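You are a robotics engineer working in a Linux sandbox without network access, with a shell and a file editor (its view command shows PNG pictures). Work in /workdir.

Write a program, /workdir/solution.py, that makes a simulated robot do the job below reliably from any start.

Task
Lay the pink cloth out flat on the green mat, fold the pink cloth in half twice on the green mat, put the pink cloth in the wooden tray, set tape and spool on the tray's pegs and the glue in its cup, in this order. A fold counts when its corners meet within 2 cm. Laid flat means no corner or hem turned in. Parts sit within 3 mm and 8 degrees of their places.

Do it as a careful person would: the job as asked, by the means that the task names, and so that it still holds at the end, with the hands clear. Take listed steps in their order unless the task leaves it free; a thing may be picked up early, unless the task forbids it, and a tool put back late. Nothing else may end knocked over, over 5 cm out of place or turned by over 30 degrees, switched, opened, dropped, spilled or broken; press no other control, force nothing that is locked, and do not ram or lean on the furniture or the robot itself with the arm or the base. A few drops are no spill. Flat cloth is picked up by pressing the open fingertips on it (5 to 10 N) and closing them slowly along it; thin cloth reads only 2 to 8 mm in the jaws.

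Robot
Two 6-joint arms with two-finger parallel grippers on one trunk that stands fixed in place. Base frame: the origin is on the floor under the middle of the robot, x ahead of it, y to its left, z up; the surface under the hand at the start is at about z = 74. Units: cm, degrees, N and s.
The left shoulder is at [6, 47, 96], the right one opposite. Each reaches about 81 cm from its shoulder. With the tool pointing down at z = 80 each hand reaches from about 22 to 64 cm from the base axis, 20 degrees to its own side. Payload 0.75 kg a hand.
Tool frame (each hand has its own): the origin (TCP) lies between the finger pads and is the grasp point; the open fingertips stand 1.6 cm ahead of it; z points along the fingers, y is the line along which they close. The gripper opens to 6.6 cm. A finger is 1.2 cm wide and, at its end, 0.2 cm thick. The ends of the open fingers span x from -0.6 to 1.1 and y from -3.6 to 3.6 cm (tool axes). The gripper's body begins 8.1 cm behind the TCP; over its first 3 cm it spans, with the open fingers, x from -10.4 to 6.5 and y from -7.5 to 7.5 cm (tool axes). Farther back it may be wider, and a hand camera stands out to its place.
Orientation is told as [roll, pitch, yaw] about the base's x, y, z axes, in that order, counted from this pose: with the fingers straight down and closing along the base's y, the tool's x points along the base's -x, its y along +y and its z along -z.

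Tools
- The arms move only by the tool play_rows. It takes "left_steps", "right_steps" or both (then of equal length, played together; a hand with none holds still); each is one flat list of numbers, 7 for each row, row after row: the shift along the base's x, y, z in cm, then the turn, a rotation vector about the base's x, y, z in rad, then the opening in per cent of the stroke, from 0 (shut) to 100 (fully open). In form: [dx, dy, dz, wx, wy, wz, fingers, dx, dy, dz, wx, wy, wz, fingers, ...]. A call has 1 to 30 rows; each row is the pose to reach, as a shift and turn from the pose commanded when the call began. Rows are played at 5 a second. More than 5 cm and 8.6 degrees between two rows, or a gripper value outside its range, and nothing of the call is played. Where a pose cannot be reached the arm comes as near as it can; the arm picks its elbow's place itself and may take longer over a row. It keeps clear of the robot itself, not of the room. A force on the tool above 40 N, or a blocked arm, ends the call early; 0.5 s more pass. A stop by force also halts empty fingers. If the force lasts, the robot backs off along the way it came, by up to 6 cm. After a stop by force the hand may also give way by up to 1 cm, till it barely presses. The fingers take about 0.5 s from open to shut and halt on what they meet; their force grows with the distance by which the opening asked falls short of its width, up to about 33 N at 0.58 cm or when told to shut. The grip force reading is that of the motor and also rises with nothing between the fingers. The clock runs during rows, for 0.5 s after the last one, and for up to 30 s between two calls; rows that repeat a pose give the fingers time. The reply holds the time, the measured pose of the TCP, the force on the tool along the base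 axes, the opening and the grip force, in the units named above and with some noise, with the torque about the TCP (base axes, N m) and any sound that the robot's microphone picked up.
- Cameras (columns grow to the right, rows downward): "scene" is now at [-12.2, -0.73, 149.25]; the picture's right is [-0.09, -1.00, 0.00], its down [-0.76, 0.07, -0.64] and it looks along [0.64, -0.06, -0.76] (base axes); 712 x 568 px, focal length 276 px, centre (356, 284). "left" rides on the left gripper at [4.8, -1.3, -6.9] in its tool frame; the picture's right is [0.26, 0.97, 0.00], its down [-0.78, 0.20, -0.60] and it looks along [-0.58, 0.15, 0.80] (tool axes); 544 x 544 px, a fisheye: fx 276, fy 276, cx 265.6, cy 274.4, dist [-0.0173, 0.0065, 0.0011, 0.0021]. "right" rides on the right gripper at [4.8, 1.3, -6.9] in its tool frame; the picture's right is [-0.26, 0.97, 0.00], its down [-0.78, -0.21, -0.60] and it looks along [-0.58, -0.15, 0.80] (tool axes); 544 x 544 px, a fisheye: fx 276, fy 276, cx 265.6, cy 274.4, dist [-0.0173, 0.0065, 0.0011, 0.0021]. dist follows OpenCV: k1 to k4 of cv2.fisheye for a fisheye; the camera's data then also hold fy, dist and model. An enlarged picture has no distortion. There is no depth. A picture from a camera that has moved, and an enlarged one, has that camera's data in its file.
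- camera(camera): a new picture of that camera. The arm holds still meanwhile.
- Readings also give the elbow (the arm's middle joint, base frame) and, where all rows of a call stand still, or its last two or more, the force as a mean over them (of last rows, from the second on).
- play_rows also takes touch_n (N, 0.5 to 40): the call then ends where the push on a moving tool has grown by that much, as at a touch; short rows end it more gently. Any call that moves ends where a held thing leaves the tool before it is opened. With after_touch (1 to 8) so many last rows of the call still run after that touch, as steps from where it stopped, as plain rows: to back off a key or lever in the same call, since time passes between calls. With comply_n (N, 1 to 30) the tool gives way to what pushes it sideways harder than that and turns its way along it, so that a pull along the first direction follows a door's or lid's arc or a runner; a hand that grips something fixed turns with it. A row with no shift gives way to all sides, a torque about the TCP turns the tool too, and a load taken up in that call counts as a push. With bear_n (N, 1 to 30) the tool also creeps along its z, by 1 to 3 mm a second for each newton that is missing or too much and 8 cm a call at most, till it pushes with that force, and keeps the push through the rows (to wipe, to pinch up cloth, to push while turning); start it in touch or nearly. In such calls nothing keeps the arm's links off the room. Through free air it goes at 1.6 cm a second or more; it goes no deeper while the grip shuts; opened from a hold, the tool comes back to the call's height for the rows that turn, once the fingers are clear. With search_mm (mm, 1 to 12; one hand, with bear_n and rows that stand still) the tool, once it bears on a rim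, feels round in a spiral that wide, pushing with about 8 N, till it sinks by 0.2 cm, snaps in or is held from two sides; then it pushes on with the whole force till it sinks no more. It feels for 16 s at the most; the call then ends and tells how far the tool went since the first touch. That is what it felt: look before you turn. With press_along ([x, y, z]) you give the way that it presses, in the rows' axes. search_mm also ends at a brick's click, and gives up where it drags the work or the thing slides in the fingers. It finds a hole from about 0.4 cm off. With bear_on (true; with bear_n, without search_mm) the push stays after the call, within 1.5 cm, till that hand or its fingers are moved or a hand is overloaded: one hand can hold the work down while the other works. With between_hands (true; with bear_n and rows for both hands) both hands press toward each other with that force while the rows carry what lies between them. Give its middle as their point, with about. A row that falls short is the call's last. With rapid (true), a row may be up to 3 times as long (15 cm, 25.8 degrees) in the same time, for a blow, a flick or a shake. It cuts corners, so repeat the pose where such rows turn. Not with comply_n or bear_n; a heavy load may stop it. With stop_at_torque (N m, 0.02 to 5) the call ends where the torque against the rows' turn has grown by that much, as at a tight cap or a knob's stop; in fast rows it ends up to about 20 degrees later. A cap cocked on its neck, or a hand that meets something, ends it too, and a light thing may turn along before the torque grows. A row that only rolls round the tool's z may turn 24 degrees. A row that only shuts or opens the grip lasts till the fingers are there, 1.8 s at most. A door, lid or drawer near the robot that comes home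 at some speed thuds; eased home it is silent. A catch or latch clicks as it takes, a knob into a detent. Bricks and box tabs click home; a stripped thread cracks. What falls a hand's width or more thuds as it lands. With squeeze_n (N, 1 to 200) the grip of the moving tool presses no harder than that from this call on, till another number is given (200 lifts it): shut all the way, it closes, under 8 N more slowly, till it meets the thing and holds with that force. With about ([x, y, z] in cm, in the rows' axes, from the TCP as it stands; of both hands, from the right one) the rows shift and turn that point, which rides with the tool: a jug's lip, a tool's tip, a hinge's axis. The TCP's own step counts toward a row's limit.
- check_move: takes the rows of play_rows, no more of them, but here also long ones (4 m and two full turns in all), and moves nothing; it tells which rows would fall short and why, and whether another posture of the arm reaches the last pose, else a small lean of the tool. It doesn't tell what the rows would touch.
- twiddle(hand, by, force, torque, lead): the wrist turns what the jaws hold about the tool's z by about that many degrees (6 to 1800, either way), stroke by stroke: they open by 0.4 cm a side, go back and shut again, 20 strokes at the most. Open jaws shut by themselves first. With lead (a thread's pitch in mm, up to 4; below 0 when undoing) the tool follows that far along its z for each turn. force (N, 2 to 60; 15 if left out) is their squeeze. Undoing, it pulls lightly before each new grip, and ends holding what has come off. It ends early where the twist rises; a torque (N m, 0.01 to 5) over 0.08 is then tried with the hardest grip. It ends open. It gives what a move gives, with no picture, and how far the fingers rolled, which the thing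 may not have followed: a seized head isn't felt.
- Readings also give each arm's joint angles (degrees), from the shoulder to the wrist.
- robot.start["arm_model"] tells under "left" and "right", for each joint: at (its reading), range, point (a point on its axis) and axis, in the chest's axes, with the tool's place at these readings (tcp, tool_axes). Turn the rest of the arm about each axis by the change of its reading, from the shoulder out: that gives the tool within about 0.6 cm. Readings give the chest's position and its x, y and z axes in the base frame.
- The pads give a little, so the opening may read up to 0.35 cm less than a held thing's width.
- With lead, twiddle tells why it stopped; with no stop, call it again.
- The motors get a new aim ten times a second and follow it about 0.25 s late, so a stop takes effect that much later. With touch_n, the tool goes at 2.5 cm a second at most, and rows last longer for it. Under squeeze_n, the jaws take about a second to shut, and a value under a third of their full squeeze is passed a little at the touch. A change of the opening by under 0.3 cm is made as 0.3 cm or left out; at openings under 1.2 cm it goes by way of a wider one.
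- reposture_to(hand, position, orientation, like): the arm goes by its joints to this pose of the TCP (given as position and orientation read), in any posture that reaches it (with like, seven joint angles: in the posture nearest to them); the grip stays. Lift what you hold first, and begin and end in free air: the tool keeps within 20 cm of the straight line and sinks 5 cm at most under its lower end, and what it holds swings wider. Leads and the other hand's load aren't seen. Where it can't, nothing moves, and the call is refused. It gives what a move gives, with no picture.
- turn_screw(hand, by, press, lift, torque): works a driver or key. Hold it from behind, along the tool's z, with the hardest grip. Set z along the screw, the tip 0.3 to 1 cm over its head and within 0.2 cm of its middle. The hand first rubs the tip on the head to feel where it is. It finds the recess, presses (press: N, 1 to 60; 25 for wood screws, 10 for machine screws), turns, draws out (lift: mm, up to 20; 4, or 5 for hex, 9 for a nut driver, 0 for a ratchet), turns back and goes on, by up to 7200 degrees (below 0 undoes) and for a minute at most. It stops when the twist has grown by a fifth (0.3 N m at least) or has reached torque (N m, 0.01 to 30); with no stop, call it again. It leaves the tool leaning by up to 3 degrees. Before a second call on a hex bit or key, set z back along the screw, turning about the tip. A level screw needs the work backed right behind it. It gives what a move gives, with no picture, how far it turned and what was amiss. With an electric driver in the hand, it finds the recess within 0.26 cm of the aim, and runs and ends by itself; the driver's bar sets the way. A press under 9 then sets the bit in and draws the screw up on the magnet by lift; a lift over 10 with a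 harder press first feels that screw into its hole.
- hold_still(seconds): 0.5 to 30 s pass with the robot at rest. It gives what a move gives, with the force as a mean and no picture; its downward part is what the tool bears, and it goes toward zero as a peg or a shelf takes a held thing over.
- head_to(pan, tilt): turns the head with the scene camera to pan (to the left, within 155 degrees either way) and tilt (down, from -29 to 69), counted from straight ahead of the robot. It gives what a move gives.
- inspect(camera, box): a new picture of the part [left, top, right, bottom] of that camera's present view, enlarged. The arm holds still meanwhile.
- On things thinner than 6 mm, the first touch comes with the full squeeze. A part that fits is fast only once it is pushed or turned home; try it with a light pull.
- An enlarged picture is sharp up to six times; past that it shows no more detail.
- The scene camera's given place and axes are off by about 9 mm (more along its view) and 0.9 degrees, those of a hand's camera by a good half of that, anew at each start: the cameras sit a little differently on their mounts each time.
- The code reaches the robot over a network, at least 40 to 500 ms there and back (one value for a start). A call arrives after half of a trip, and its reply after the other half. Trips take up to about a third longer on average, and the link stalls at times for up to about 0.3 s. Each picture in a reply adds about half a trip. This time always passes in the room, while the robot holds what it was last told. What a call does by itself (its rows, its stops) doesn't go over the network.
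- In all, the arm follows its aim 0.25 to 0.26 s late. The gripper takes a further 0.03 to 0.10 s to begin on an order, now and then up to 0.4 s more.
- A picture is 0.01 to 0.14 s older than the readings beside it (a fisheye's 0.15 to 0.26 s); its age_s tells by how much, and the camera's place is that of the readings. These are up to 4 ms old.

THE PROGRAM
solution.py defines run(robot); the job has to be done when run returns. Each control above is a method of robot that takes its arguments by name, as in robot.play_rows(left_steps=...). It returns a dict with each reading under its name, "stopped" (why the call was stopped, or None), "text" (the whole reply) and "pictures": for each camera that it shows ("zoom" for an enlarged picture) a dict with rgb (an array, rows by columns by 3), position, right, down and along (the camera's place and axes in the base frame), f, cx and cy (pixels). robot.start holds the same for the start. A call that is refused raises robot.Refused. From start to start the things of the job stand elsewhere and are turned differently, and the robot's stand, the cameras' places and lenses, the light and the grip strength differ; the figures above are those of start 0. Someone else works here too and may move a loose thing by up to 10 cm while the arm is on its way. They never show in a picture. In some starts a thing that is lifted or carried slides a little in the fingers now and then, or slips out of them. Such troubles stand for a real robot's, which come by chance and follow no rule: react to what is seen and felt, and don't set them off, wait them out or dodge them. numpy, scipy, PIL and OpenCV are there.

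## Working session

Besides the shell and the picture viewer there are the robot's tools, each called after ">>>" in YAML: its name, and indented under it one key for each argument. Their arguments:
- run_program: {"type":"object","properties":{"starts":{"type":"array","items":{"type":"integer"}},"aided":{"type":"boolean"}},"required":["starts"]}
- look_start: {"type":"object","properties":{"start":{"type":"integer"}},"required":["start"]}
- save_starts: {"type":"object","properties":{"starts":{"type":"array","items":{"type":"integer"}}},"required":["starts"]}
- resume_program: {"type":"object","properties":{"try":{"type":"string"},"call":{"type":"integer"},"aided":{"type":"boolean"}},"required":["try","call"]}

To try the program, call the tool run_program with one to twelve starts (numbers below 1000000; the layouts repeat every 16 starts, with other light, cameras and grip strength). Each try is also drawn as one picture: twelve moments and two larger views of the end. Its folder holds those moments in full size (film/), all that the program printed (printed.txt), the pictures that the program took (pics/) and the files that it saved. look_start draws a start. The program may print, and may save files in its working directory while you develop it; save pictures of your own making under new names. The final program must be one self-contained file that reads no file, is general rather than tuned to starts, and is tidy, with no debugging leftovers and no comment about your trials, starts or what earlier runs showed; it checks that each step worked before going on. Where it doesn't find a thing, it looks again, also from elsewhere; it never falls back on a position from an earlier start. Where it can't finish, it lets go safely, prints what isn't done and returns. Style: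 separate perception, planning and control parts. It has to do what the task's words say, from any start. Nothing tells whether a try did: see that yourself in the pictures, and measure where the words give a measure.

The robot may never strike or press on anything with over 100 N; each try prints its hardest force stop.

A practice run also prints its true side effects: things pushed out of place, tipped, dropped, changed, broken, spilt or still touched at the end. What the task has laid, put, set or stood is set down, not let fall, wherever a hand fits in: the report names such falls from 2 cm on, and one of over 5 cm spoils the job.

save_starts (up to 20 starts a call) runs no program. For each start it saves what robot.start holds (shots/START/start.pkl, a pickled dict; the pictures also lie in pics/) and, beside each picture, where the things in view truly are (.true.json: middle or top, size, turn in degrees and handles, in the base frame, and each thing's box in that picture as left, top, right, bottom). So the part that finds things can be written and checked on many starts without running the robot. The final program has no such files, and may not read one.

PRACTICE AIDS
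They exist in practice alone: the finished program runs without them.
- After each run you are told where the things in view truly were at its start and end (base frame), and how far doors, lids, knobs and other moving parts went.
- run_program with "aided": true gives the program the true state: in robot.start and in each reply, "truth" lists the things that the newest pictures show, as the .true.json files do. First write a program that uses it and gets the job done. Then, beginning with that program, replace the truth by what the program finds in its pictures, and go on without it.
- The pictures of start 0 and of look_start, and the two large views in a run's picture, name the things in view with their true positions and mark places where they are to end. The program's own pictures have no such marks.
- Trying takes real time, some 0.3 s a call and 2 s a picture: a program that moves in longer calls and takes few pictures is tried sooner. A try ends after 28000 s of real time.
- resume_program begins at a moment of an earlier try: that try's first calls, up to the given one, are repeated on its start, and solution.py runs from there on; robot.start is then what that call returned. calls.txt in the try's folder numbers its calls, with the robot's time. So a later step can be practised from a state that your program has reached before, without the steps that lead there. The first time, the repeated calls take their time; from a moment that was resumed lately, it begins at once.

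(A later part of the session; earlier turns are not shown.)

```bash
cd /workdir; cat src/10_base.py src/20_cloth_vision.py
```

```text
"""Spread, fold and stow a cloth, then set tape, spool and glue on the tray's fittings.

Parts: geometry, perception, arm model, planning, control, and the steps of the job.
Units are cm, degrees and N in the base frame; joint angles are in radians.
"""
import copy
import itertools
import math
from typing import NamedTuple

import cv2
import numpy as np
from scipy.optimize import least_squares
from scipy.spatial.transform import Rotation

SIDES = ("left", "right")
OTHER = {"left": "right", "right": "left"}
SIGN = {"left": 1.0, "right": -1.0}
UP = np.array([0.0, 0.0, 1.0])

TABLE_Z = 74.0
MAT_Z = 74.2
MAT_HALF = 23.0                  # the mat's lines are 2 cm apart and end 2 cm inside its edge
CLOTH = 35.0                     # the side of the square cloth
STROKE = 6.6
TIP_AHEAD = 1.6                  # from the TCP to the fingertips
TIP_CORNER_X = 0.93              # tool x of the fingertip corner that the hand camera sees
TIPS = np.array([0.35, 0.0, TIP_AHEAD])
TOOL_DOWN = np.diag([-1.0, 1.0, -1.0])


class Trouble(Exception):
    """A step did not go as planned and has to be looked at again."""


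# ======================================================================== geometry

def norm(v):
    return float(np.linalg.norm(v))


def unit(v):
    return np.asarray(v, float) / max(norm(v), 1e-9)


def wrap(angle, period=360.0):
    return (angle + period / 2) % period - period / 2


def bearing(v):
    return math.degrees(math.atan2(v[1], v[0]))


def toward(angle):
    return np.array([math.cos(math.radians(angle)), math.sin(math.radians(angle))])


def cross2(a, b):
    return a[..., 0] * b[..., 1] - a[..., 1] * b[..., 0]


def at(xy, z):
    return np.array([xy[0], xy[1], z], float)


def turn(axes, angles):
    return Rotation.from_euler(axes, angles, degrees=True).as_matrix()


def turn_by(vector):
    return Rotation.from_rotvec(vector).as_matrix()


def turn_vector(matrix):
    return Rotation.from_matrix(matrix).as_rotvec()


class Frame(NamedTuple):
    """A place and heading on the table."""
    origin: np.ndarray
    yaw: float

    def to_base(self, local):
        return np.asarray(local, float) @ turn("z", self.yaw)[:2, :2].T + self.origin

    def to_local(self, xy):
        return (np.asarray(xy, float)[..., :2] - self.origin) @ turn("z", self.yaw)[:2, :2]


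class View:
    """A picture with its camera's lens and pose."""

    def __init__(self, picture):
        self.rgb = np.ascontiguousarray(picture["rgb"])
        self.p = np.array(picture["position"], float)
        axes = np.array([picture["right"], picture["down"], picture["along"]], float).T
        self.R = Rotation.from_matrix(axes).as_matrix()
        self.f = float(picture["f"])
        self.centre = np.array([picture["cx"], picture["cy"]], float) - 0.5
        fisheye = picture.get("model") == "fisheye"
        self.lens = [*np.asarray(picture["dist"], float)[::-1], 1.0] if fisheye else None

    def posed(self, p, R):
        view = copy.copy(self)
        view.p, view.R = p, R
        return view

    def rays(self, pixels):
        m = (np.asarray(pixels, float) - self.centre) / self.f
        radius = np.maximum(np.linalg.norm(m, axis=-1, keepdims=True), 1e-9)
        angle = np.arctan(radius)
        if self.lens is not None:
            for _ in range(8):
                angle = radius / np.polyval(self.lens, angle * angle)
        return np.concatenate([m / radius * np.sin(angle), np.cos(angle)], -1) @ self.R.T

    def on_level(self, pixels, z):
        rays = self.rays(pixels)
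        return (self.p + rays * ((z - self.p[2]) / np.minimum(rays[..., 2:], -1e-3)))[..., :2]

    def pixels(self, points):
        q = (np.asarray(points, float) - self.p) @ self.R
        if self.lens is None:
            return q[..., :2] / np.maximum(q[..., 2:], 1e-3) * self.f + self.centre
        radius = np.maximum(np.linalg.norm(q[..., :2], axis=-1, keepdims=True), 1e-9)
        angle = np.arctan2(radius, q[..., 2:])
        return q[..., :2] / radius * angle * np.polyval(self.lens, angle * angle) * self.f + self.centre

    def shows(self, points):
        """Which points lie within the picture, and within a fisheye's circle."""
        pixels = self.pixels(points)
        inside = np.all((pixels > 4) & (pixels < np.array(self.rgb.shape[1::-1]) - 5), -1)
        return inside & (self.lens is None or np.linalg.norm(pixels - self.centre, axis=-1) < 1.05 * self.f)

    def sample(self, image, points):
        uv = self.pixels(points).astype(np.float32)
        return cv2.remap(image, uv[..., 0], uv[..., 1], cv2.INTER_LINEAR)


class TopView:
    """A square of one level, redrawn from above: far is up and left is left."""

    def __init__(self, view, centre, half, z, cell=0.1):
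        self.corner, self.cell = np.asarray(centre[:2], float) + half, cell
        steps = np.arange(int(2 * half / cell)) * cell
        x, y = np.meshgrid(self.corner[0] - steps, self.corner[1] - steps, indexing="ij")
        self.points = np.stack([x, y, np.full_like(x, z)], -1)
        self.rgb = view.sample(view.rgb, self.points)

    def to_base(self, pixels):
        return self.corner - np.asarray(pixels, float)[..., ::-1] * self.cell

    def to_pixels(self, xy):
        return ((self.corner - np.asarray(xy, float)[..., :2]) / self.cell)[..., ::-1]


# ======================================================================== perception: mat and fingers

def colour_mask(rgb, hues, saturation, value, blur=1.0):
    """Pixels with a hue (0 to 180, may wrap round) in this range and enough colour and light."""
    h, s, v = cv2.split(cv2.cvtColor(cv2.GaussianBlur(rgb, (0, 0), blur), cv2.COLOR_RGB2HSV))
    within = (h.astype(int) - hues[0]) % 180 <= (hues[1] - hues[0]) % 180
    return (within & (s >= saturation) & (v >= value)).astype(np.uint8)


def disc(size):
    return cv2.getStructuringElement(cv2.MORPH_ELLIPSE, (size, size))


def largest_contour(mask):
    contours, _ = cv2.findContours(mask, cv2.RETR_EXTERNAL, cv2.CHAIN_APPROX_NONE)
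    return max(contours, key=cv2.contourArea) if contours else None


def mat_mask(rgb):
    return cv2.morphologyEx(colour_mask(rgb, (66, 95), 45, 35, 1.5), cv2.MORPH_CLOSE, disc(5))


def line_points(rgb):
    """Points on the mat's bright lines, with the lines' directions, in pixels."""
    light = np.log(cv2.GaussianBlur(rgb[..., :2].astype(np.float32).sum(2), (0, 0), 1.3) + 8)
    gx, gy = (cv2.Sobel(light, cv2.CV_32F, *order) / 8 for order in ((1, 0), (0, 1)))
    xx, xy, yy = (cv2.Sobel(light, cv2.CV_32F, *order) / 4 for order in ((2, 0), (1, 1), (0, 2)))
    spread = np.hypot((xx - yy) / 2, xy)
    across, along = (xx + yy) / 2 - spread, (xx + yy) / 2 + spread
    angle = 0.5 * np.arctan2(-2 * xy, yy - xx)
    offset = -(gx * np.cos(angle) + gy * np.sin(angle)) / np.minimum(across, -1e-6)
    crest = (across < -0.008) & (np.abs(along) < -0.25 * across) & (np.abs(offset) < 0.55)
    v, u = np.nonzero(crest & (cv2.erode(mat_mask(rgb), disc(11)) > 0))
    keep = slice(None, None, max(1, len(u) // 2000))
    v, u = v[keep], u[keep]
    normal = np.c_[np.cos(angle[v, u]), np.sin(angle[v, u])]
    return np.c_[u, v] + normal * offset[v, u][:, None], normal[:, ::-1] * [1, -1]


def fit_grid(view, yaw, rough):
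    """Camera pose from the mat's lines.

    Returns the camera's axes in the mat's frame, its place over the mat's middle modulo the
    2 cm pitch, and its height; None if too few lines fit. With rough, the given axes may be
    several degrees off.
    """
    pixels, tangents = line_points(view.rgb)
    to_mat = turn("z", -yaw)
    rays = view.rays(pixels) @ to_mat.T
    planes = np.cross(rays, view.rays(pixels + tangents) @ to_mat.T)
    steep = rays[:, 2] < -0.4
    rays, planes = rays[steep], planes[steep] / np.linalg.norm(planes[steep], axis=1, keepdims=True)
    if len(rays) < 150:
        return None

    def slant(w):
        turned = planes @ turn_by(w).T
        return turned[:, :2][np.arange(len(turned)), np.abs(turned[:, :2]).argmin(1)]

    w = np.zeros(3)
    for scale in (0.1, 0.03) if rough else ():
        w = least_squares(lambda w: np.r_[slant(w), 0.3 * w], w, loss="cauchy", f_scale=scale).x
    straight = np.abs(slant(w)) < 0.12
    axis = np.abs((planes @ turn_by(w).T)[straight, :2]).argmax(1)
    rays = rays[straight]
    if min(axis.sum(), (1 - axis).sum()) < 50:
        return None
    weight = rays[:, 2] ** 2

    def slopes(w):
        turned = rays @ turn_by(w).T
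        return turned[np.arange(len(rays)), axis] / -turned[:, 2]

    def misses(x):
        return wrap(x[5] * slopes(x[:3]) + x[3:5][axis] + 1.0, 2.0) * weight

    height = view.p[2] - MAT_Z
    heights = height + np.arange(-1.0, 1.0, 0.015) * (2.5 + 0.03 * height)
    waves = np.exp(1j * np.pi * heights[:, None] * slopes(w)) * weight
    sums = np.stack([waves[:, axis == k].sum(1) for k in (0, 1)], 1)
    best = np.abs(sums).sum(1).argmax()
    x = np.r_[w, 1.0 - np.angle(sums[best]) / np.pi, heights[best]]
    for scale in (0.2, 0.05):
        x = least_squares(misses, x, loss="cauchy", f_scale=scale).x
    if np.mean(np.abs(misses(x)) / weight < 0.15) < 0.8:
        return None
    return turn_by(x[:3]) @ to_mat @ view.R, x[3:5], x[5]


def find_mat(view):
    """The mat's frame, from its far and side edges: the robot may hide the near one."""
    top = TopView(view, (50.0, 0.0), 60.0, MAT_Z, 0.15)
    contour = largest_contour(cv2.morphologyEx(mat_mask(top.rgb), cv2.MORPH_OPEN, disc(15)))
    if contour is None or cv2.contourArea(contour) * top.cell ** 2 < 1.5 * MAT_HALF ** 2:
        return None
    edge = top.to_base(contour[:, 0]).astype(np.float32)
    box = cv2.boxPoints(cv2.minAreaRect(edge))
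    axes = Frame(np.zeros(2), wrap(bearing(box[1] - box[0]), 90.0))
    local = axes.to_local(edge)
    middle = [local[:, 0].max() - MAT_HALF, (local[:, 1].max() + local[:, 1].min()) / 2]
    return Frame(axes.to_base(middle), axes.yaw)


def locate_on_mat(view, mat):
    """The view with the camera pose that the mat's lines and edges give, or None."""
    fit = fit_grid(view, mat.yaw, rough=True)
    if fit is None:
        return None
    R, phase, height = fit
    guess = mat.to_local(view.p)
    guess = guess + wrap(phase - guess, 2.0)
    pixels = np.mgrid[4:view.rgb.shape[1]:4, 4:view.rgb.shape[0]:4].reshape(2, -1).T
    green = mat_mask(view.rgb)[pixels[:, 1], pixels[:, 0]] > 0
    lit = green | (view.rgb[pixels[:, 1], pixels[:, 0]].max(1) > 45)
    ground = view.posed(at(guess, height), R).on_level(pixels[lit], 0.0)
    shifts = np.array(list(itertools.product((-4.0, -2.0, 0.0, 2.0, 4.0), repeat=2)))
    wrong = [np.sum((np.abs(ground + s).max(1) < MAT_HALF) != green[lit]) + 3 * s @ s for s in shifts]
    place = mat.to_base(guess + shifts[np.argmin(wrong)])
    return view.posed(at(place, MAT_Z + height), turn("z", mat.yaw) @ R)


def find_fingertips(view):
    """Pixels of the two open fingertips' corners; the view is posed in the tool frame."""
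    light = np.log(cv2.GaussianBlur(view.rgb[..., 1], (0, 0), 0.8).astype(np.float32) + 12)
    light = np.clip((light - 2.4) * 80, 0, 255).astype(np.uint8)
    tips = []
    for sign in (-1, 1):
        corner = np.array([TIP_CORNER_X, sign * STROKE / 2, TIP_AHEAD])
        start = view.pixels(corner).round().astype(int) - 55
        window = light[start[1]:start[1] + 110, start[0]:start[0] + 110]
        _, dark = cv2.threshold(window, 0, 1, cv2.THRESH_BINARY_INV + cv2.THRESH_OTSU)
        edge = largest_contour(dark)[:, 0] + start
        outward = unit(view.pixels(corner + [0.1, -0.05 * sign, 0.05]) - view.pixels(corner))
        reach = edge @ outward
        tips.append(edge[reach > reach.max() - 1.0].mean(0) + 1.5 * outward)
    return np.array(tips)


# ======================================================================== perception: cloth

CLOTH_Z = MAT_Z + 0.3


class Corner(NamedTuple):
    xy: np.ndarray
    inward: np.ndarray
    angle: float


def cloth_mask(rgb):
    return cv2.morphologyEx(colour_mask(rgb, (156, 3), 45, 70), cv2.MORPH_OPEN, disc(3))


class Outline:
    """The cloth's silhouette on the table, as evenly spaced points, counter-clockwise."""
    PITCH = 0.2

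    def __init__(self, points):
        if cv2.contourArea(points.astype(np.float32), oriented=True) < 0:
            points = points[::-1]
        loop = np.vstack([points, points[:1]])
        run = np.r_[0.0, np.cumsum(np.linalg.norm(np.diff(loop, axis=0), axis=1))]
        steps = np.arange(0.0, run[-1], self.PITCH)
        self.points = np.c_[np.interp(steps, run, loop[:, 0]), np.interp(steps, run, loop[:, 1])]
        self.area = cv2.contourArea(self.points.astype(np.float32))
        self.middle = cv2.minAreaRect(self.points.astype(np.float32))[0] * np.ones(2)

    def depth(self, xy):
        """How far inside the outline a point lies; below zero outside."""
        return cv2.pointPolygonTest(self.points.astype(np.float32), (float(xy[0]), float(xy[1])), True)

    def legs(self, length):
        k = int(length / self.PITCH)
        return np.roll(self.points, -k, 0) - self.points, np.roll(self.points, k, 0) - self.points

    def angles(self, length):
        ahead, behind = self.legs(length)
        return np.degrees(np.arctan2(cross2(ahead, behind), (ahead * behind).sum(1))) % 360.0

    def corner_at(self, index):
        ahead = self.legs(3.5)[0][index]
        angle = self.angles(3.5)[index]
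        return Corner(self.points[index], toward(bearing(ahead) + angle / 2), angle)

    def corners(self, widest=135.0):
        angles = (self.angles(1.2) + self.angles(2.6)) / 2
        least = np.min([np.roll(angles, k) for k in range(-10, 11)], 0)
        return [self.corner_at(i) for i in np.nonzero((angles == least) & (angles < widest))[0]]

    def farthest(self, score):
        """The corner at the point with the highest score."""
        return self.corner_at(int(np.argmax(score(self.points))))

    def corner_like(self, seen):
        """The corner that answers to one seen in another picture, or None."""
        options = self.corners(160.0)
        if seen.angle > 125.0:
            options.append(self.farthest(lambda p: -np.linalg.norm(p - seen.xy, axis=1)))
        options = [c for c in options if norm(c.xy - seen.xy) < 4.0 and c.inward @ seen.inward > 0.6]
        return min(options, key=lambda c: norm(c.xy - seen.xy) + c.angle / 20.0, default=None)


def trace(top, mask):
    contour = largest_contour(mask)
    if contour is None or cv2.contourArea(contour) * top.cell ** 2 < 40.0:
        return None
    return Outline(top.to_base(cv2.approxPolyDP(contour, 1.0, True)[:, 0]))


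def find_cloth(view, centre, half, z=CLOTH_Z):
    top = TopView(view, centre, half, z)
    return trace(top, cloth_mask(top.rgb))


def refine_cloth(outline, view, sees):
    """The outline, redrawn from a closer view at those points that this view sees."""
    top = TopView(view, outline.middle, 36.0, CLOTH_Z)
    known = cv2.fillPoly(np.zeros(top.rgb.shape[:2], np.uint8), [top.to_pixels(outline.points).round().astype(int)], 1)
    return trace(top, cv2.morphologyEx(np.where(sees(top.points), cloth_mask(top.rgb), known), cv2.MORPH_OPEN, disc(3)))


class Hem(NamedTuple):
    """Two corners that look like the ends of one hem; the cloth lies to the left of the way between them."""
    first: Corner
    second: Corner
    doubt: float


def find_hems(outline):
    hems = []
    for first, second in itertools.permutations(outline.corners(), 2):
        chord = second.xy - first.xy
        outside = cross2(outline.points - first.xy, unit(chord)).max()
        slants = (wrap(bearing(first.inward) - bearing(chord) - 45.0),
                  wrap(bearing(second.inward) - bearing(chord) - 135.0))
        inside = -outline.depth(first.xy + chord / 2)
        if CLOTH - 11.0 < norm(chord) < CLOTH + 2.5 and max(outside, inside) < 4.5 and max(np.abs(slants)) < 45.0:
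            doubt = (abs(norm(chord) - CLOTH) + outside + max(inside, 0.0) + sum(np.abs(slants)) / 15.0
                     + (abs(first.angle - 90.0) + abs(second.angle - 90.0)) / 15.0)
            hems.append(Hem(first, second, doubt))
    return sorted(hems, key=lambda hem: hem.doubt)


def hem_line(hem):
    """A point on a hem near its start, and the hem's direction; the corners themselves may be curled."""
    n = len(hem)
    if n < 40:
        return None
    return np.median(hem[12:min(45, n // 2)], 0), unit(hem[-n // 4:-n // 10].mean(0) - hem[n // 10:n // 4].mean(0))


def crossing(first, second, default):
    if first is None or second is None or abs(cross2(first[1], second[1])) < 0.5:
        return default
    return first[0] + first[1] * cross2(second[0] - first[0], second[1]) / cross2(first[1], second[1])


class Sheet:
    """An outline taken as a rectangle: its corners are far left, near left, near right and far right."""
    DIAGONALS = np.array([[1, 1], [-1, 1], [-1, -1], [1, -1]])

    def __init__(self, outline, frame):
        self.outline = outline
        local = frame.to_local(outline.points)
        ends = np.array([np.argmax(local @ way) for way in self.DIAGONALS])
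        hems = np.split(np.roll(outline.points, -ends[0], 0), (ends[1:] - ends[0]) % len(local))
        self.corners = np.array([crossing(hem_line(hems[k - 1][::-1]), hem_line(hems[k]), outline.points[ends[k]])
                                 for k in range(4)])
        chords = np.roll(self.corners, -1, 0) - self.corners
        self.middles = self.corners + chords / 2                  # left, near, right, far
        self.inwards = np.array([toward(bearing(chord) + 90.0) for chord in chords])
        self.sides = np.linalg.norm(chords, axis=1)
        self.diagonals = np.linalg.norm(self.corners[:2] - self.corners[2:], axis=1)
        self.chamfers = np.array([-outline.depth(corner) for corner in self.corners])
        self.dents = np.array([((hem[15:-15] - middle) @ inward).max(initial=0.0)
                               for hem, middle, inward in zip(hems, self.middles, self.inwards)])
        self.extent = np.abs(local).max()
        self.cover = outline.area / CLOTH ** 2

    def edge_middle(self, k):
        """The point of the outline half way between two corners."""
        offsets = self.outline.points - self.middles[k]
        score = np.abs(cross2(self.inwards[k], offsets)) + 0.1 * np.abs(offsets @ self.inwards[k])
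        return self.middles[k] + self.inwards[k] * (offsets[score.argmin()] @ self.inwards[k])

    def flaw_as_open(self):
        """The worst departure from an open, flat cloth; up to 1 is good."""
        return max((1.0 - self.cover) / 0.05, (CLOTH - self.sides.min()) / 1.3, self.dents.max() / 1.3,
                   (CLOTH * math.sqrt(2) - self.diagonals.min()) / 1.8, self.chamfers.max() / 1.4)

    def flaw_as_folded(self, folds):
        """The worst departure from a cloth folded this often; a layer that misses its mate makes a side longer."""
        excess = self.sides - ([CLOTH / 2, CLOTH, CLOTH / 2, CLOTH] if folds == 1 else CLOTH / 2)
        return max(excess.max() / 1.0, -excess.min() / 1.8, abs(self.diagonals[0] - self.diagonals[1]) / 2.5,
                   self.dents.max() / 1.5, self.chamfers.max() / 1.8, abs(self.cover * 2 ** folds - 1.0) / 0.09)
```

```bash
cd /workdir; cat src/30_part_vision.py src/40_arm.py
```

```text
# ======================================================================== perception: tray and parts

TRAY_Z = 74.5                    # its floor, and the plate with the pegs and the cup
TRAY_RIM_Z = 76.6
TRAY_HALF = 12.5                 # the tray's frame lies in the middle of its box
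TRAY_NEAR = -21.5
UPRIGHT = (0.4, 0.4, 0.01, 0.001, 0.001)     # how a standing part may differ from its guess


class Part(NamedTuple):
    """A round part. Rings are (radius, height over the foot); those on top are seen whole."""
    name: str
    radius: float
    height: float
    colour: tuple
    painted: tuple               # rings that show the colour
    bare: tuple                  # rings that do not
    rims: tuple                  # rings that show as edges
    flank: tuple                 # radius and heights of the side whose outline shows
    grip: float                  # height of the fingertips over the foot
    squeeze: float
    seat: tuple                  # its place in the tray's frame
    lip: float                   # height of its peg or cup


PARTS = (
    Part("tape", 2.7, 1.6, ((48, 74), 70, 28), ((1.8, 1.6), (2.3, 1.6)), ((1.0, 1.6), (3.3, 1.6)),
         ((1.33, 1.6), (2.7, 1.6), (2.7, 0.0)), (2.7, 0.3, 1.3), 0.35, 20.0, (-17.3, 8.2), 1.85),
    Part("spool", 1.9, 4.0, ((3, 14), 115, 25), ((1.75, 0.6), (1.75, 1.3), (1.75, 2.0)), ((1.3, 4.0), (2.7, 0.0)),
         ((0.52, 4.0), (1.9, 4.0), (1.9, 0.0), (1.75, 0.25)), (1.75, 0.5, 2.8), 0.6, 40.0, (-17.32, 0.0), 3.0),
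    Part("glue", 1.7, 9.4, ((104, 122), 110, 35), ((1.7, 2.7), (1.7, 3.4), (1.7, 4.1)), ((1.7, 1.2), (1.7, 5.5)),
         ((1.7, 0.05), (1.7, 2.2), (1.7, 4.6), (0.95, 6.5), (0.22, 9.4)), (1.7, 0.4, 5.6), 3.0, 18.0, (-17.3, -8.0), 1.9),
)


def nearest_edges(view, image, points, ways, reach):
    """Across each model edge, the picture's strongest edge within reach: its pixel, normal and clarity."""
    pixels = view.pixels(points)
    ways = view.pixels(points + 0.01 * ways) - pixels
    normals = ways[:, ::-1] * [1, -1] / np.maximum(np.linalg.norm(ways, axis=1, keepdims=True), 1e-9)
    steps = np.arange(-reach - 1.0, reach + 1.1, 0.25)
    lines = (pixels[:, None] + steps[:, None] * normals[:, None]).astype(np.float32)
    profiles = cv2.remap(image, lines[..., 0], lines[..., 1], cv2.INTER_CUBIC, borderMode=cv2.BORDER_REPLICATE)
    contrast = np.linalg.norm(profiles[:, 8:] - profiles[:, :-8], axis=2)
    best = (np.sqrt(contrast) * np.exp(-0.3 * (steps[4:-4] / reach) ** 2)).argmax(1)
    clarity = np.clip(contrast.max(1) / (profiles.mean((1, 2)) + 30.0) / 0.15 - 0.3, 0.0, 1.0)
    return pixels + steps[4:-4][best, None] * normals, normals, clarity * view.shows(points)


def fit_edges(view, edges, start, spread, reaches):
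    """Moves a model until its edges lie on the picture's.

    edges(x) gives points on the model's edges and the edges' directions. spread is how far each
    parameter is expected to be from start. Returns the parameters and the share of points that fit.
    """
    image = cv2.GaussianBlur(view.rgb.astype(np.float32), (0, 0), 0.8)
    x = np.array(start, float)
    for reach in reaches:
        targets, normals, weights = nearest_edges(view, image, *edges(x), reach)

        def misfit(x):
            miss = ((view.pixels(edges(x)[0]) - targets) * normals).sum(1) * 3.0 / reach
            return np.r_[weights * np.sign(miss) * np.sqrt(np.log1p(miss ** 2)), (x - start) / spread]

        x = least_squares(misfit, x, x_scale=spread, max_nfev=12).x
    points, ways = edges(x)
    targets, _, weights = nearest_edges(view, image, points, ways, 9)
    fitting = (np.linalg.norm(view.pixels(points) - targets, axis=1) < 2.2) & (weights > 0.2)
    return x, fitting.sum() / max(view.shows(points).sum(), 0.4 * len(points))


def segment(a, b, count):
    return np.linspace(a, b, count), np.tile(unit(np.subtract(b, a)), (count, 1))


def joined(pieces):
    return tuple(np.concatenate(column, -2) for column in zip(*pieces))


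def fit_tray(view, tray):
    """The tray's frame from the edges of its plate, or None."""
    ends = [np.array([TRAY_NEAR, side * TRAY_HALF, TRAY_Z]) for side in (1, -1)]
    points, ways = joined([segment(*ends, 50)] + [segment(end, end + [8.0, 0.0, 0.0], 25) for end in ends])

    def edges(x):
        return points @ turn("z", x[2]).T + at(x, 0.0), ways @ turn("z", x[2]).T

    x, share = fit_edges(view, edges, np.r_[tray.origin, tray.yaw], np.array([1.0, 1.0, 2.0]), (14, 7, 3))
    return Frame(x[:2], x[2]) if share > 0.55 else None


def find_tray(view, centre):
    top = TopView(view, centre, 40.0, TRAY_Z, 0.15)
    contour = largest_contour(cv2.morphologyEx(colour_mask(top.rgb, (13, 28), 50, 70), cv2.MORPH_OPEN, disc(5)))
    if contour is None or cv2.contourArea(contour) * top.cell ** 2 < 200.0:
        return None
    edge = top.to_base(contour[:, 0]).astype(np.float32)
    box = cv2.boxPoints(cv2.minAreaRect(edge))
    axes = Frame(np.zeros(2), wrap(bearing(box[1] - box[0]), 90.0))
    local = axes.to_local(edge)
    left = local[:, 1].max()
    near = np.percentile(local[local[:, 0] < local[:, 0].min() + 4.0, 0], 30)
    rough = Frame(axes.to_base([near - TRAY_NEAR, left - TRAY_HALF]), axes.yaw)
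    return fit_tray(view, fit_tray(view, rough) or rough)


def rings_seen(part, rings, eye, count):
    """Points and directions on what an eye sees of these rings; eye is taken from the part's foot."""
    facing = np.arctan2(eye[..., 1], eye[..., 0])[..., None]
    distance = np.maximum(np.hypot(eye[..., 0], eye[..., 1]), 1e-6)[..., None]
    pieces = []
    for radius, z in rings:
        half = 3.05 if z == part.height else 0.9 * np.arccos(np.minimum(radius / distance, 0.95))
        angles = facing + half * np.linspace(-1.0, 1.0, count)
        out = np.stack([np.cos(angles), np.sin(angles), np.zeros_like(angles)], -1)
        pieces.append((radius * out + z * UP, np.cross(UP, out)))
    return joined(pieces)


def colour_score(view, part, feet):
    """How well the part's colour shows where it would if the part stood at each of these feet, up to 1."""
    mask = colour_mask(view.rgb, *part.colour)

    def share(rings):
        return view.sample(mask, feet[:, None] + rings_seen(part, rings, view.p - feet, 7)[0]).mean(1)

    return share(part.painted) - 1.5 * share(part.bare)


def fit_part(view, part, foot, axes, spread):
    """The foot and the axis of a part from its edges, and the share of them that fit.

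    The part may shift along the three axes and lean about the first two, by about spread (cm, rad).
    """
    aslant = norm((view.p - foot)[:2]) > part.radius + 1.2
    rims = [rim for rim in part.rims if aslant or rim[1] > part.height / 2]

    def pose(x):
        lean = turn_by(axes[:, :2] @ x[3:])
        return foot + axes @ x[:3] + part.grip * (UP - lean @ UP), lean

    def edges(x):
        place, lean = pose(x)
        eye = (view.p - place) @ lean
        radius, low, high = part.flank
        graze = math.degrees(math.acos(min(radius / norm(eye[:2]), 0.95)))
        sides = [radius * toward(bearing(eye) + way * graze) for way in (1, -1) if aslant]
        points, ways = joined([rings_seen(part, rims, eye, 24)] + [segment(at(s, low), at(s, high), 8) for s in sides])
        return place + points @ lean.T, ways @ lean.T

    x, share = fit_edges(view, edges, np.zeros(5), np.array(spread), (12, 7, 4))
    place, lean = pose(x)
    return place, lean @ UP, share


def refit_part(view, part, expected):
    """The foot of an upright part that stands within a centimetre or so of this one, or None."""
    shifts = [np.zeros(3)] + [at(0.8 * toward(angle), 0.0) for angle in range(0, 360, 60)]
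    fits = [fit_part(view, part, expected + shift, np.eye(3), UPRIGHT) for shift in shifts]
    foot, _, share = max(fits, key=lambda fit: fit[2])
    return foot if share > 0.35 and norm(foot - expected) < 1.8 else None


def find_part(view, part, centre, half, z=TABLE_Z):
    """The foot of a part that stands upright at this level within a square, or None."""
    steps = np.arange(-half, half, max(half / 80.0, 0.1))
    feet = np.array([[centre[0] + x, centre[1] + y, z] for x in steps for y in steps])
    scores = colour_score(view, part, feet)
    if scores.max() < 0.5:
        return None
    best = (scores > scores.max() - 0.12) & (np.linalg.norm(feet - feet[scores.argmax()], axis=1) < 1.5)
    foot, _, share = fit_part(view, part, feet[best].mean(0), np.eye(3), UPRIGHT)
    return foot if share > 0.35 else None

# ======================================================================== arm model

class Place(NamedTuple):
    """Where a hand is to be: its fingertips, its front's heading, and the fingers' tilt to the front and left."""
    p: np.ndarray
    heading: float
    tilt: float = 0.0
    roll: float = 0.0

    def moved(self, shift):
        return self._replace(p=self.p + shift)

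    def at_height(self, z):
        return self._replace(p=at(self.p, z))


class Arm:
    """Kinematics of one arm, and the errors of its readings as learnt from views of the mat."""

    # Joint zeros (6), give under gravity (3), base shift (3), camera shift (3) and turn (3).
    USUAL = np.r_[np.radians([0, 1.0, -1.2, 0, 0, 0, -0.6, 1.9, 0.0]), np.zeros(9)]
    SPREAD = np.r_[np.radians([1.5, 1, 1, 4, 3, 4, 0.3, 0.4, 0.3]), 1.5, 1.5, 0.3, 0.7, 0.7, 0.9,
                   np.radians([0.4, 0.4, 0.4])]
    FRICTION = np.radians([0.22, 0.68, 0.52, 0.3, 0.42, 0.28])
    WRIST_REACH = 58.3
    MOST_SPIN = 145.0

    def __init__(self, side, start):
        model = start["arm_model"][side]
        points = np.array(model["point"], float)
        self.shoulder = np.array(start["chest position"], float) + points[1]
        self.upper, self.fore = norm(points[3] - points[1]), norm(points[5] - points[3])
        self.hand = norm(np.array(model["tcp"]) - points[5])
        self.side = side
        p, R = self.read_pose(start)
        camera = View(start["pictures"][side])
        self.mount_p, self.mount_R = R.T @ (camera.p - p), R.T @ camera.R
        self.errors = self.USUAL.copy()
        self.sightings, self.tip_rays = [], []

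    def read_pose(self, reply):
        return (np.array(reply[self.side + "_position"], float),
                turn("xyz", reply[self.side + "_orientation"]) @ TOOL_DOWN)

    def forward(self, q):
        q = np.asarray(q, float)
        waist, upper, fore = q[..., 0], q[..., 1], q[..., 1] + q[..., 2]
        R = (Rotation.from_euler("ZY", np.stack([waist, fore], -1))
             * Rotation.from_euler("ZYZ", q[..., 3:])).as_matrix()
        out = self.upper * np.sin(upper) + self.fore * np.sin(fore)
        rise = self.upper * np.cos(upper) + self.fore * np.cos(fore)
        wrist = self.shoulder + np.stack([out * np.cos(waist), out * np.sin(waist), rise], -1)
        return wrist + self.hand * R[..., 2], R

    def inverse(self, p, R):
        wrist = p - self.hand * R[:, 2] - self.shoulder
        a, b = self.upper, self.fore
        d = min(norm(wrist), a + b - 0.3)
        waist = math.atan2(wrist[1], wrist[0])
        upper = math.atan2(norm(wrist[:2]), wrist[2]) - math.acos((a * a + d * d - b * b) / (2 * a * d))
        elbow = math.pi - math.acos((a * a + b * b - d * d) / (2 * a * b))
        forearm = Rotation.from_euler("ZY", [waist, upper + elbow])
        return np.r_[waist, upper, elbow, (forearm.inv() * Rotation.from_matrix(R)).as_euler("ZYZ")]

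    def deviation(self, q, errors):
        """True minus read joint angles."""
        fore = q[..., 1] + q[..., 2]
        hand = 8.0 * np.sin(fore + q[..., 4])
        elbow = self.fore * np.sin(fore) + hand
        shoulder = self.upper * np.sin(q[..., 1]) + elbow
        zero = np.zeros_like(hand)
        give = np.stack([zero, errors[6] * shoulder, errors[7] * elbow, zero, errors[8] * hand, zero], -1)
        return errors[:6] + give / 50.0

    def true_pose(self, q, errors=None):
        errors = self.errors if errors is None else errors
        p, R = self.forward(q + self.deviation(q, errors))
        return p + errors[9:12], R

    def camera_pose(self, q, errors):
        p, R = self.true_pose(q, errors)
        return p + R @ (self.mount_p + errors[12:15]), R @ turn_by(errors[15:]) @ self.mount_R

    def joints_for(self, place):
        """The joint readings at which the hand truly is at this place."""
        R = self.rotation(place)
        q = self.inverse(place.p - R @ TIPS - self.errors[9:12], R)
        return q - self.deviation(q, self.errors)

    def joints_at(self, view):
        R = view.R @ self.mount_R.T
        return self.inverse(view.p - R @ self.mount_p, R)

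    def corrected(self, view):
        return view.posed(*self.camera_pose(self.joints_at(view), self.errors))

    def learn_fingertips(self, view):
        in_tool = view.posed(self.mount_p, self.mount_R)
        self.tip_rays.append(in_tool.rays(find_fingertips(in_tool)))

    def learn(self, view, located):
        """Take in one picture whose true camera pose is known, and fit the errors anew."""
        self.sightings.append((self.joints_at(view), located.p, located.R))
        q, places, axes = (np.array(column) for column in zip(*self.sightings))
        tips = np.array([[TIP_CORNER_X, sign * STROKE / 2, TIP_AHEAD] for sign in (-1, 1)])
        rays = np.median(self.tip_rays, 0) if self.tip_rays else np.zeros((2, 3))

        def misfit(x):
            errors = self.USUAL + x * self.SPREAD
            p, R = self.camera_pose(q, errors)
            tip_miss = np.cross(rays @ turn_by(errors[15:]).T, tips - self.mount_p - errors[12:15])
            return np.r_[(p - places).ravel() / 0.06, turn_vector(R @ axes.transpose(0, 2, 1)).ravel() / 0.002,
                         tip_miss.ravel() / 0.03, x]

        start = (self.errors - self.USUAL) / self.SPREAD
        self.errors = self.USUAL + least_squares(misfit, start, loss="soft_l1", f_scale=3.0).x * self.SPREAD

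    def azimuth(self, p):
        return bearing(np.asarray(p[:2]) - self.shoulder[:2])

    def spin(self, p, heading):
        return wrap(heading - self.azimuth(p))

    def allowed(self, place):
        """The place with the nearest heading that the wrist's last joint can take."""
        spin = np.clip(self.spin(place.p, place.heading), -self.MOST_SPIN, self.MOST_SPIN)
        return place._replace(heading=self.azimuth(place.p) + spin)

    def overreach(self, p, fingers):
        """How far the wrist would be beyond its reach with the fingers pointing this way."""
        wrist = p - (self.hand + TIP_AHEAD) * fingers - self.errors[9:12]
        return np.linalg.norm(wrist - self.shoulder, axis=-1) - self.WRIST_REACH

    def rotation(self, place):
        """The tool's axes at a place, leaning outward by as much as the reach demands."""
        R = turn("ZYX", [place.heading, -place.tilt, place.roll]) @ TOOL_DOWN
        if self.overreach(place.p, R[:, 2]) <= 0:
            return R
        axis = at(toward(self.azimuth(place.p) - 90.0), 0.0)
        leans = turn_by(np.radians(np.arange(0.0, 85.0, 0.5))[:, None] * axis) @ R
        beyond = np.maximum(self.overreach(place.p, leans[:, :, 2]), 0.0)
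        return leans[beyond.argmin()]

    def level_tilt(self, p, heading):
        """The least tilt that reaches p with both fingertips equally high, or None."""
        for tilt in sorted(range(-34, 45, 2), key=abs):
            if self.overreach(p, turn("ZY", [heading, -tilt]) @ -UP) <= -0.2:
                return float(tilt)
        return None
```

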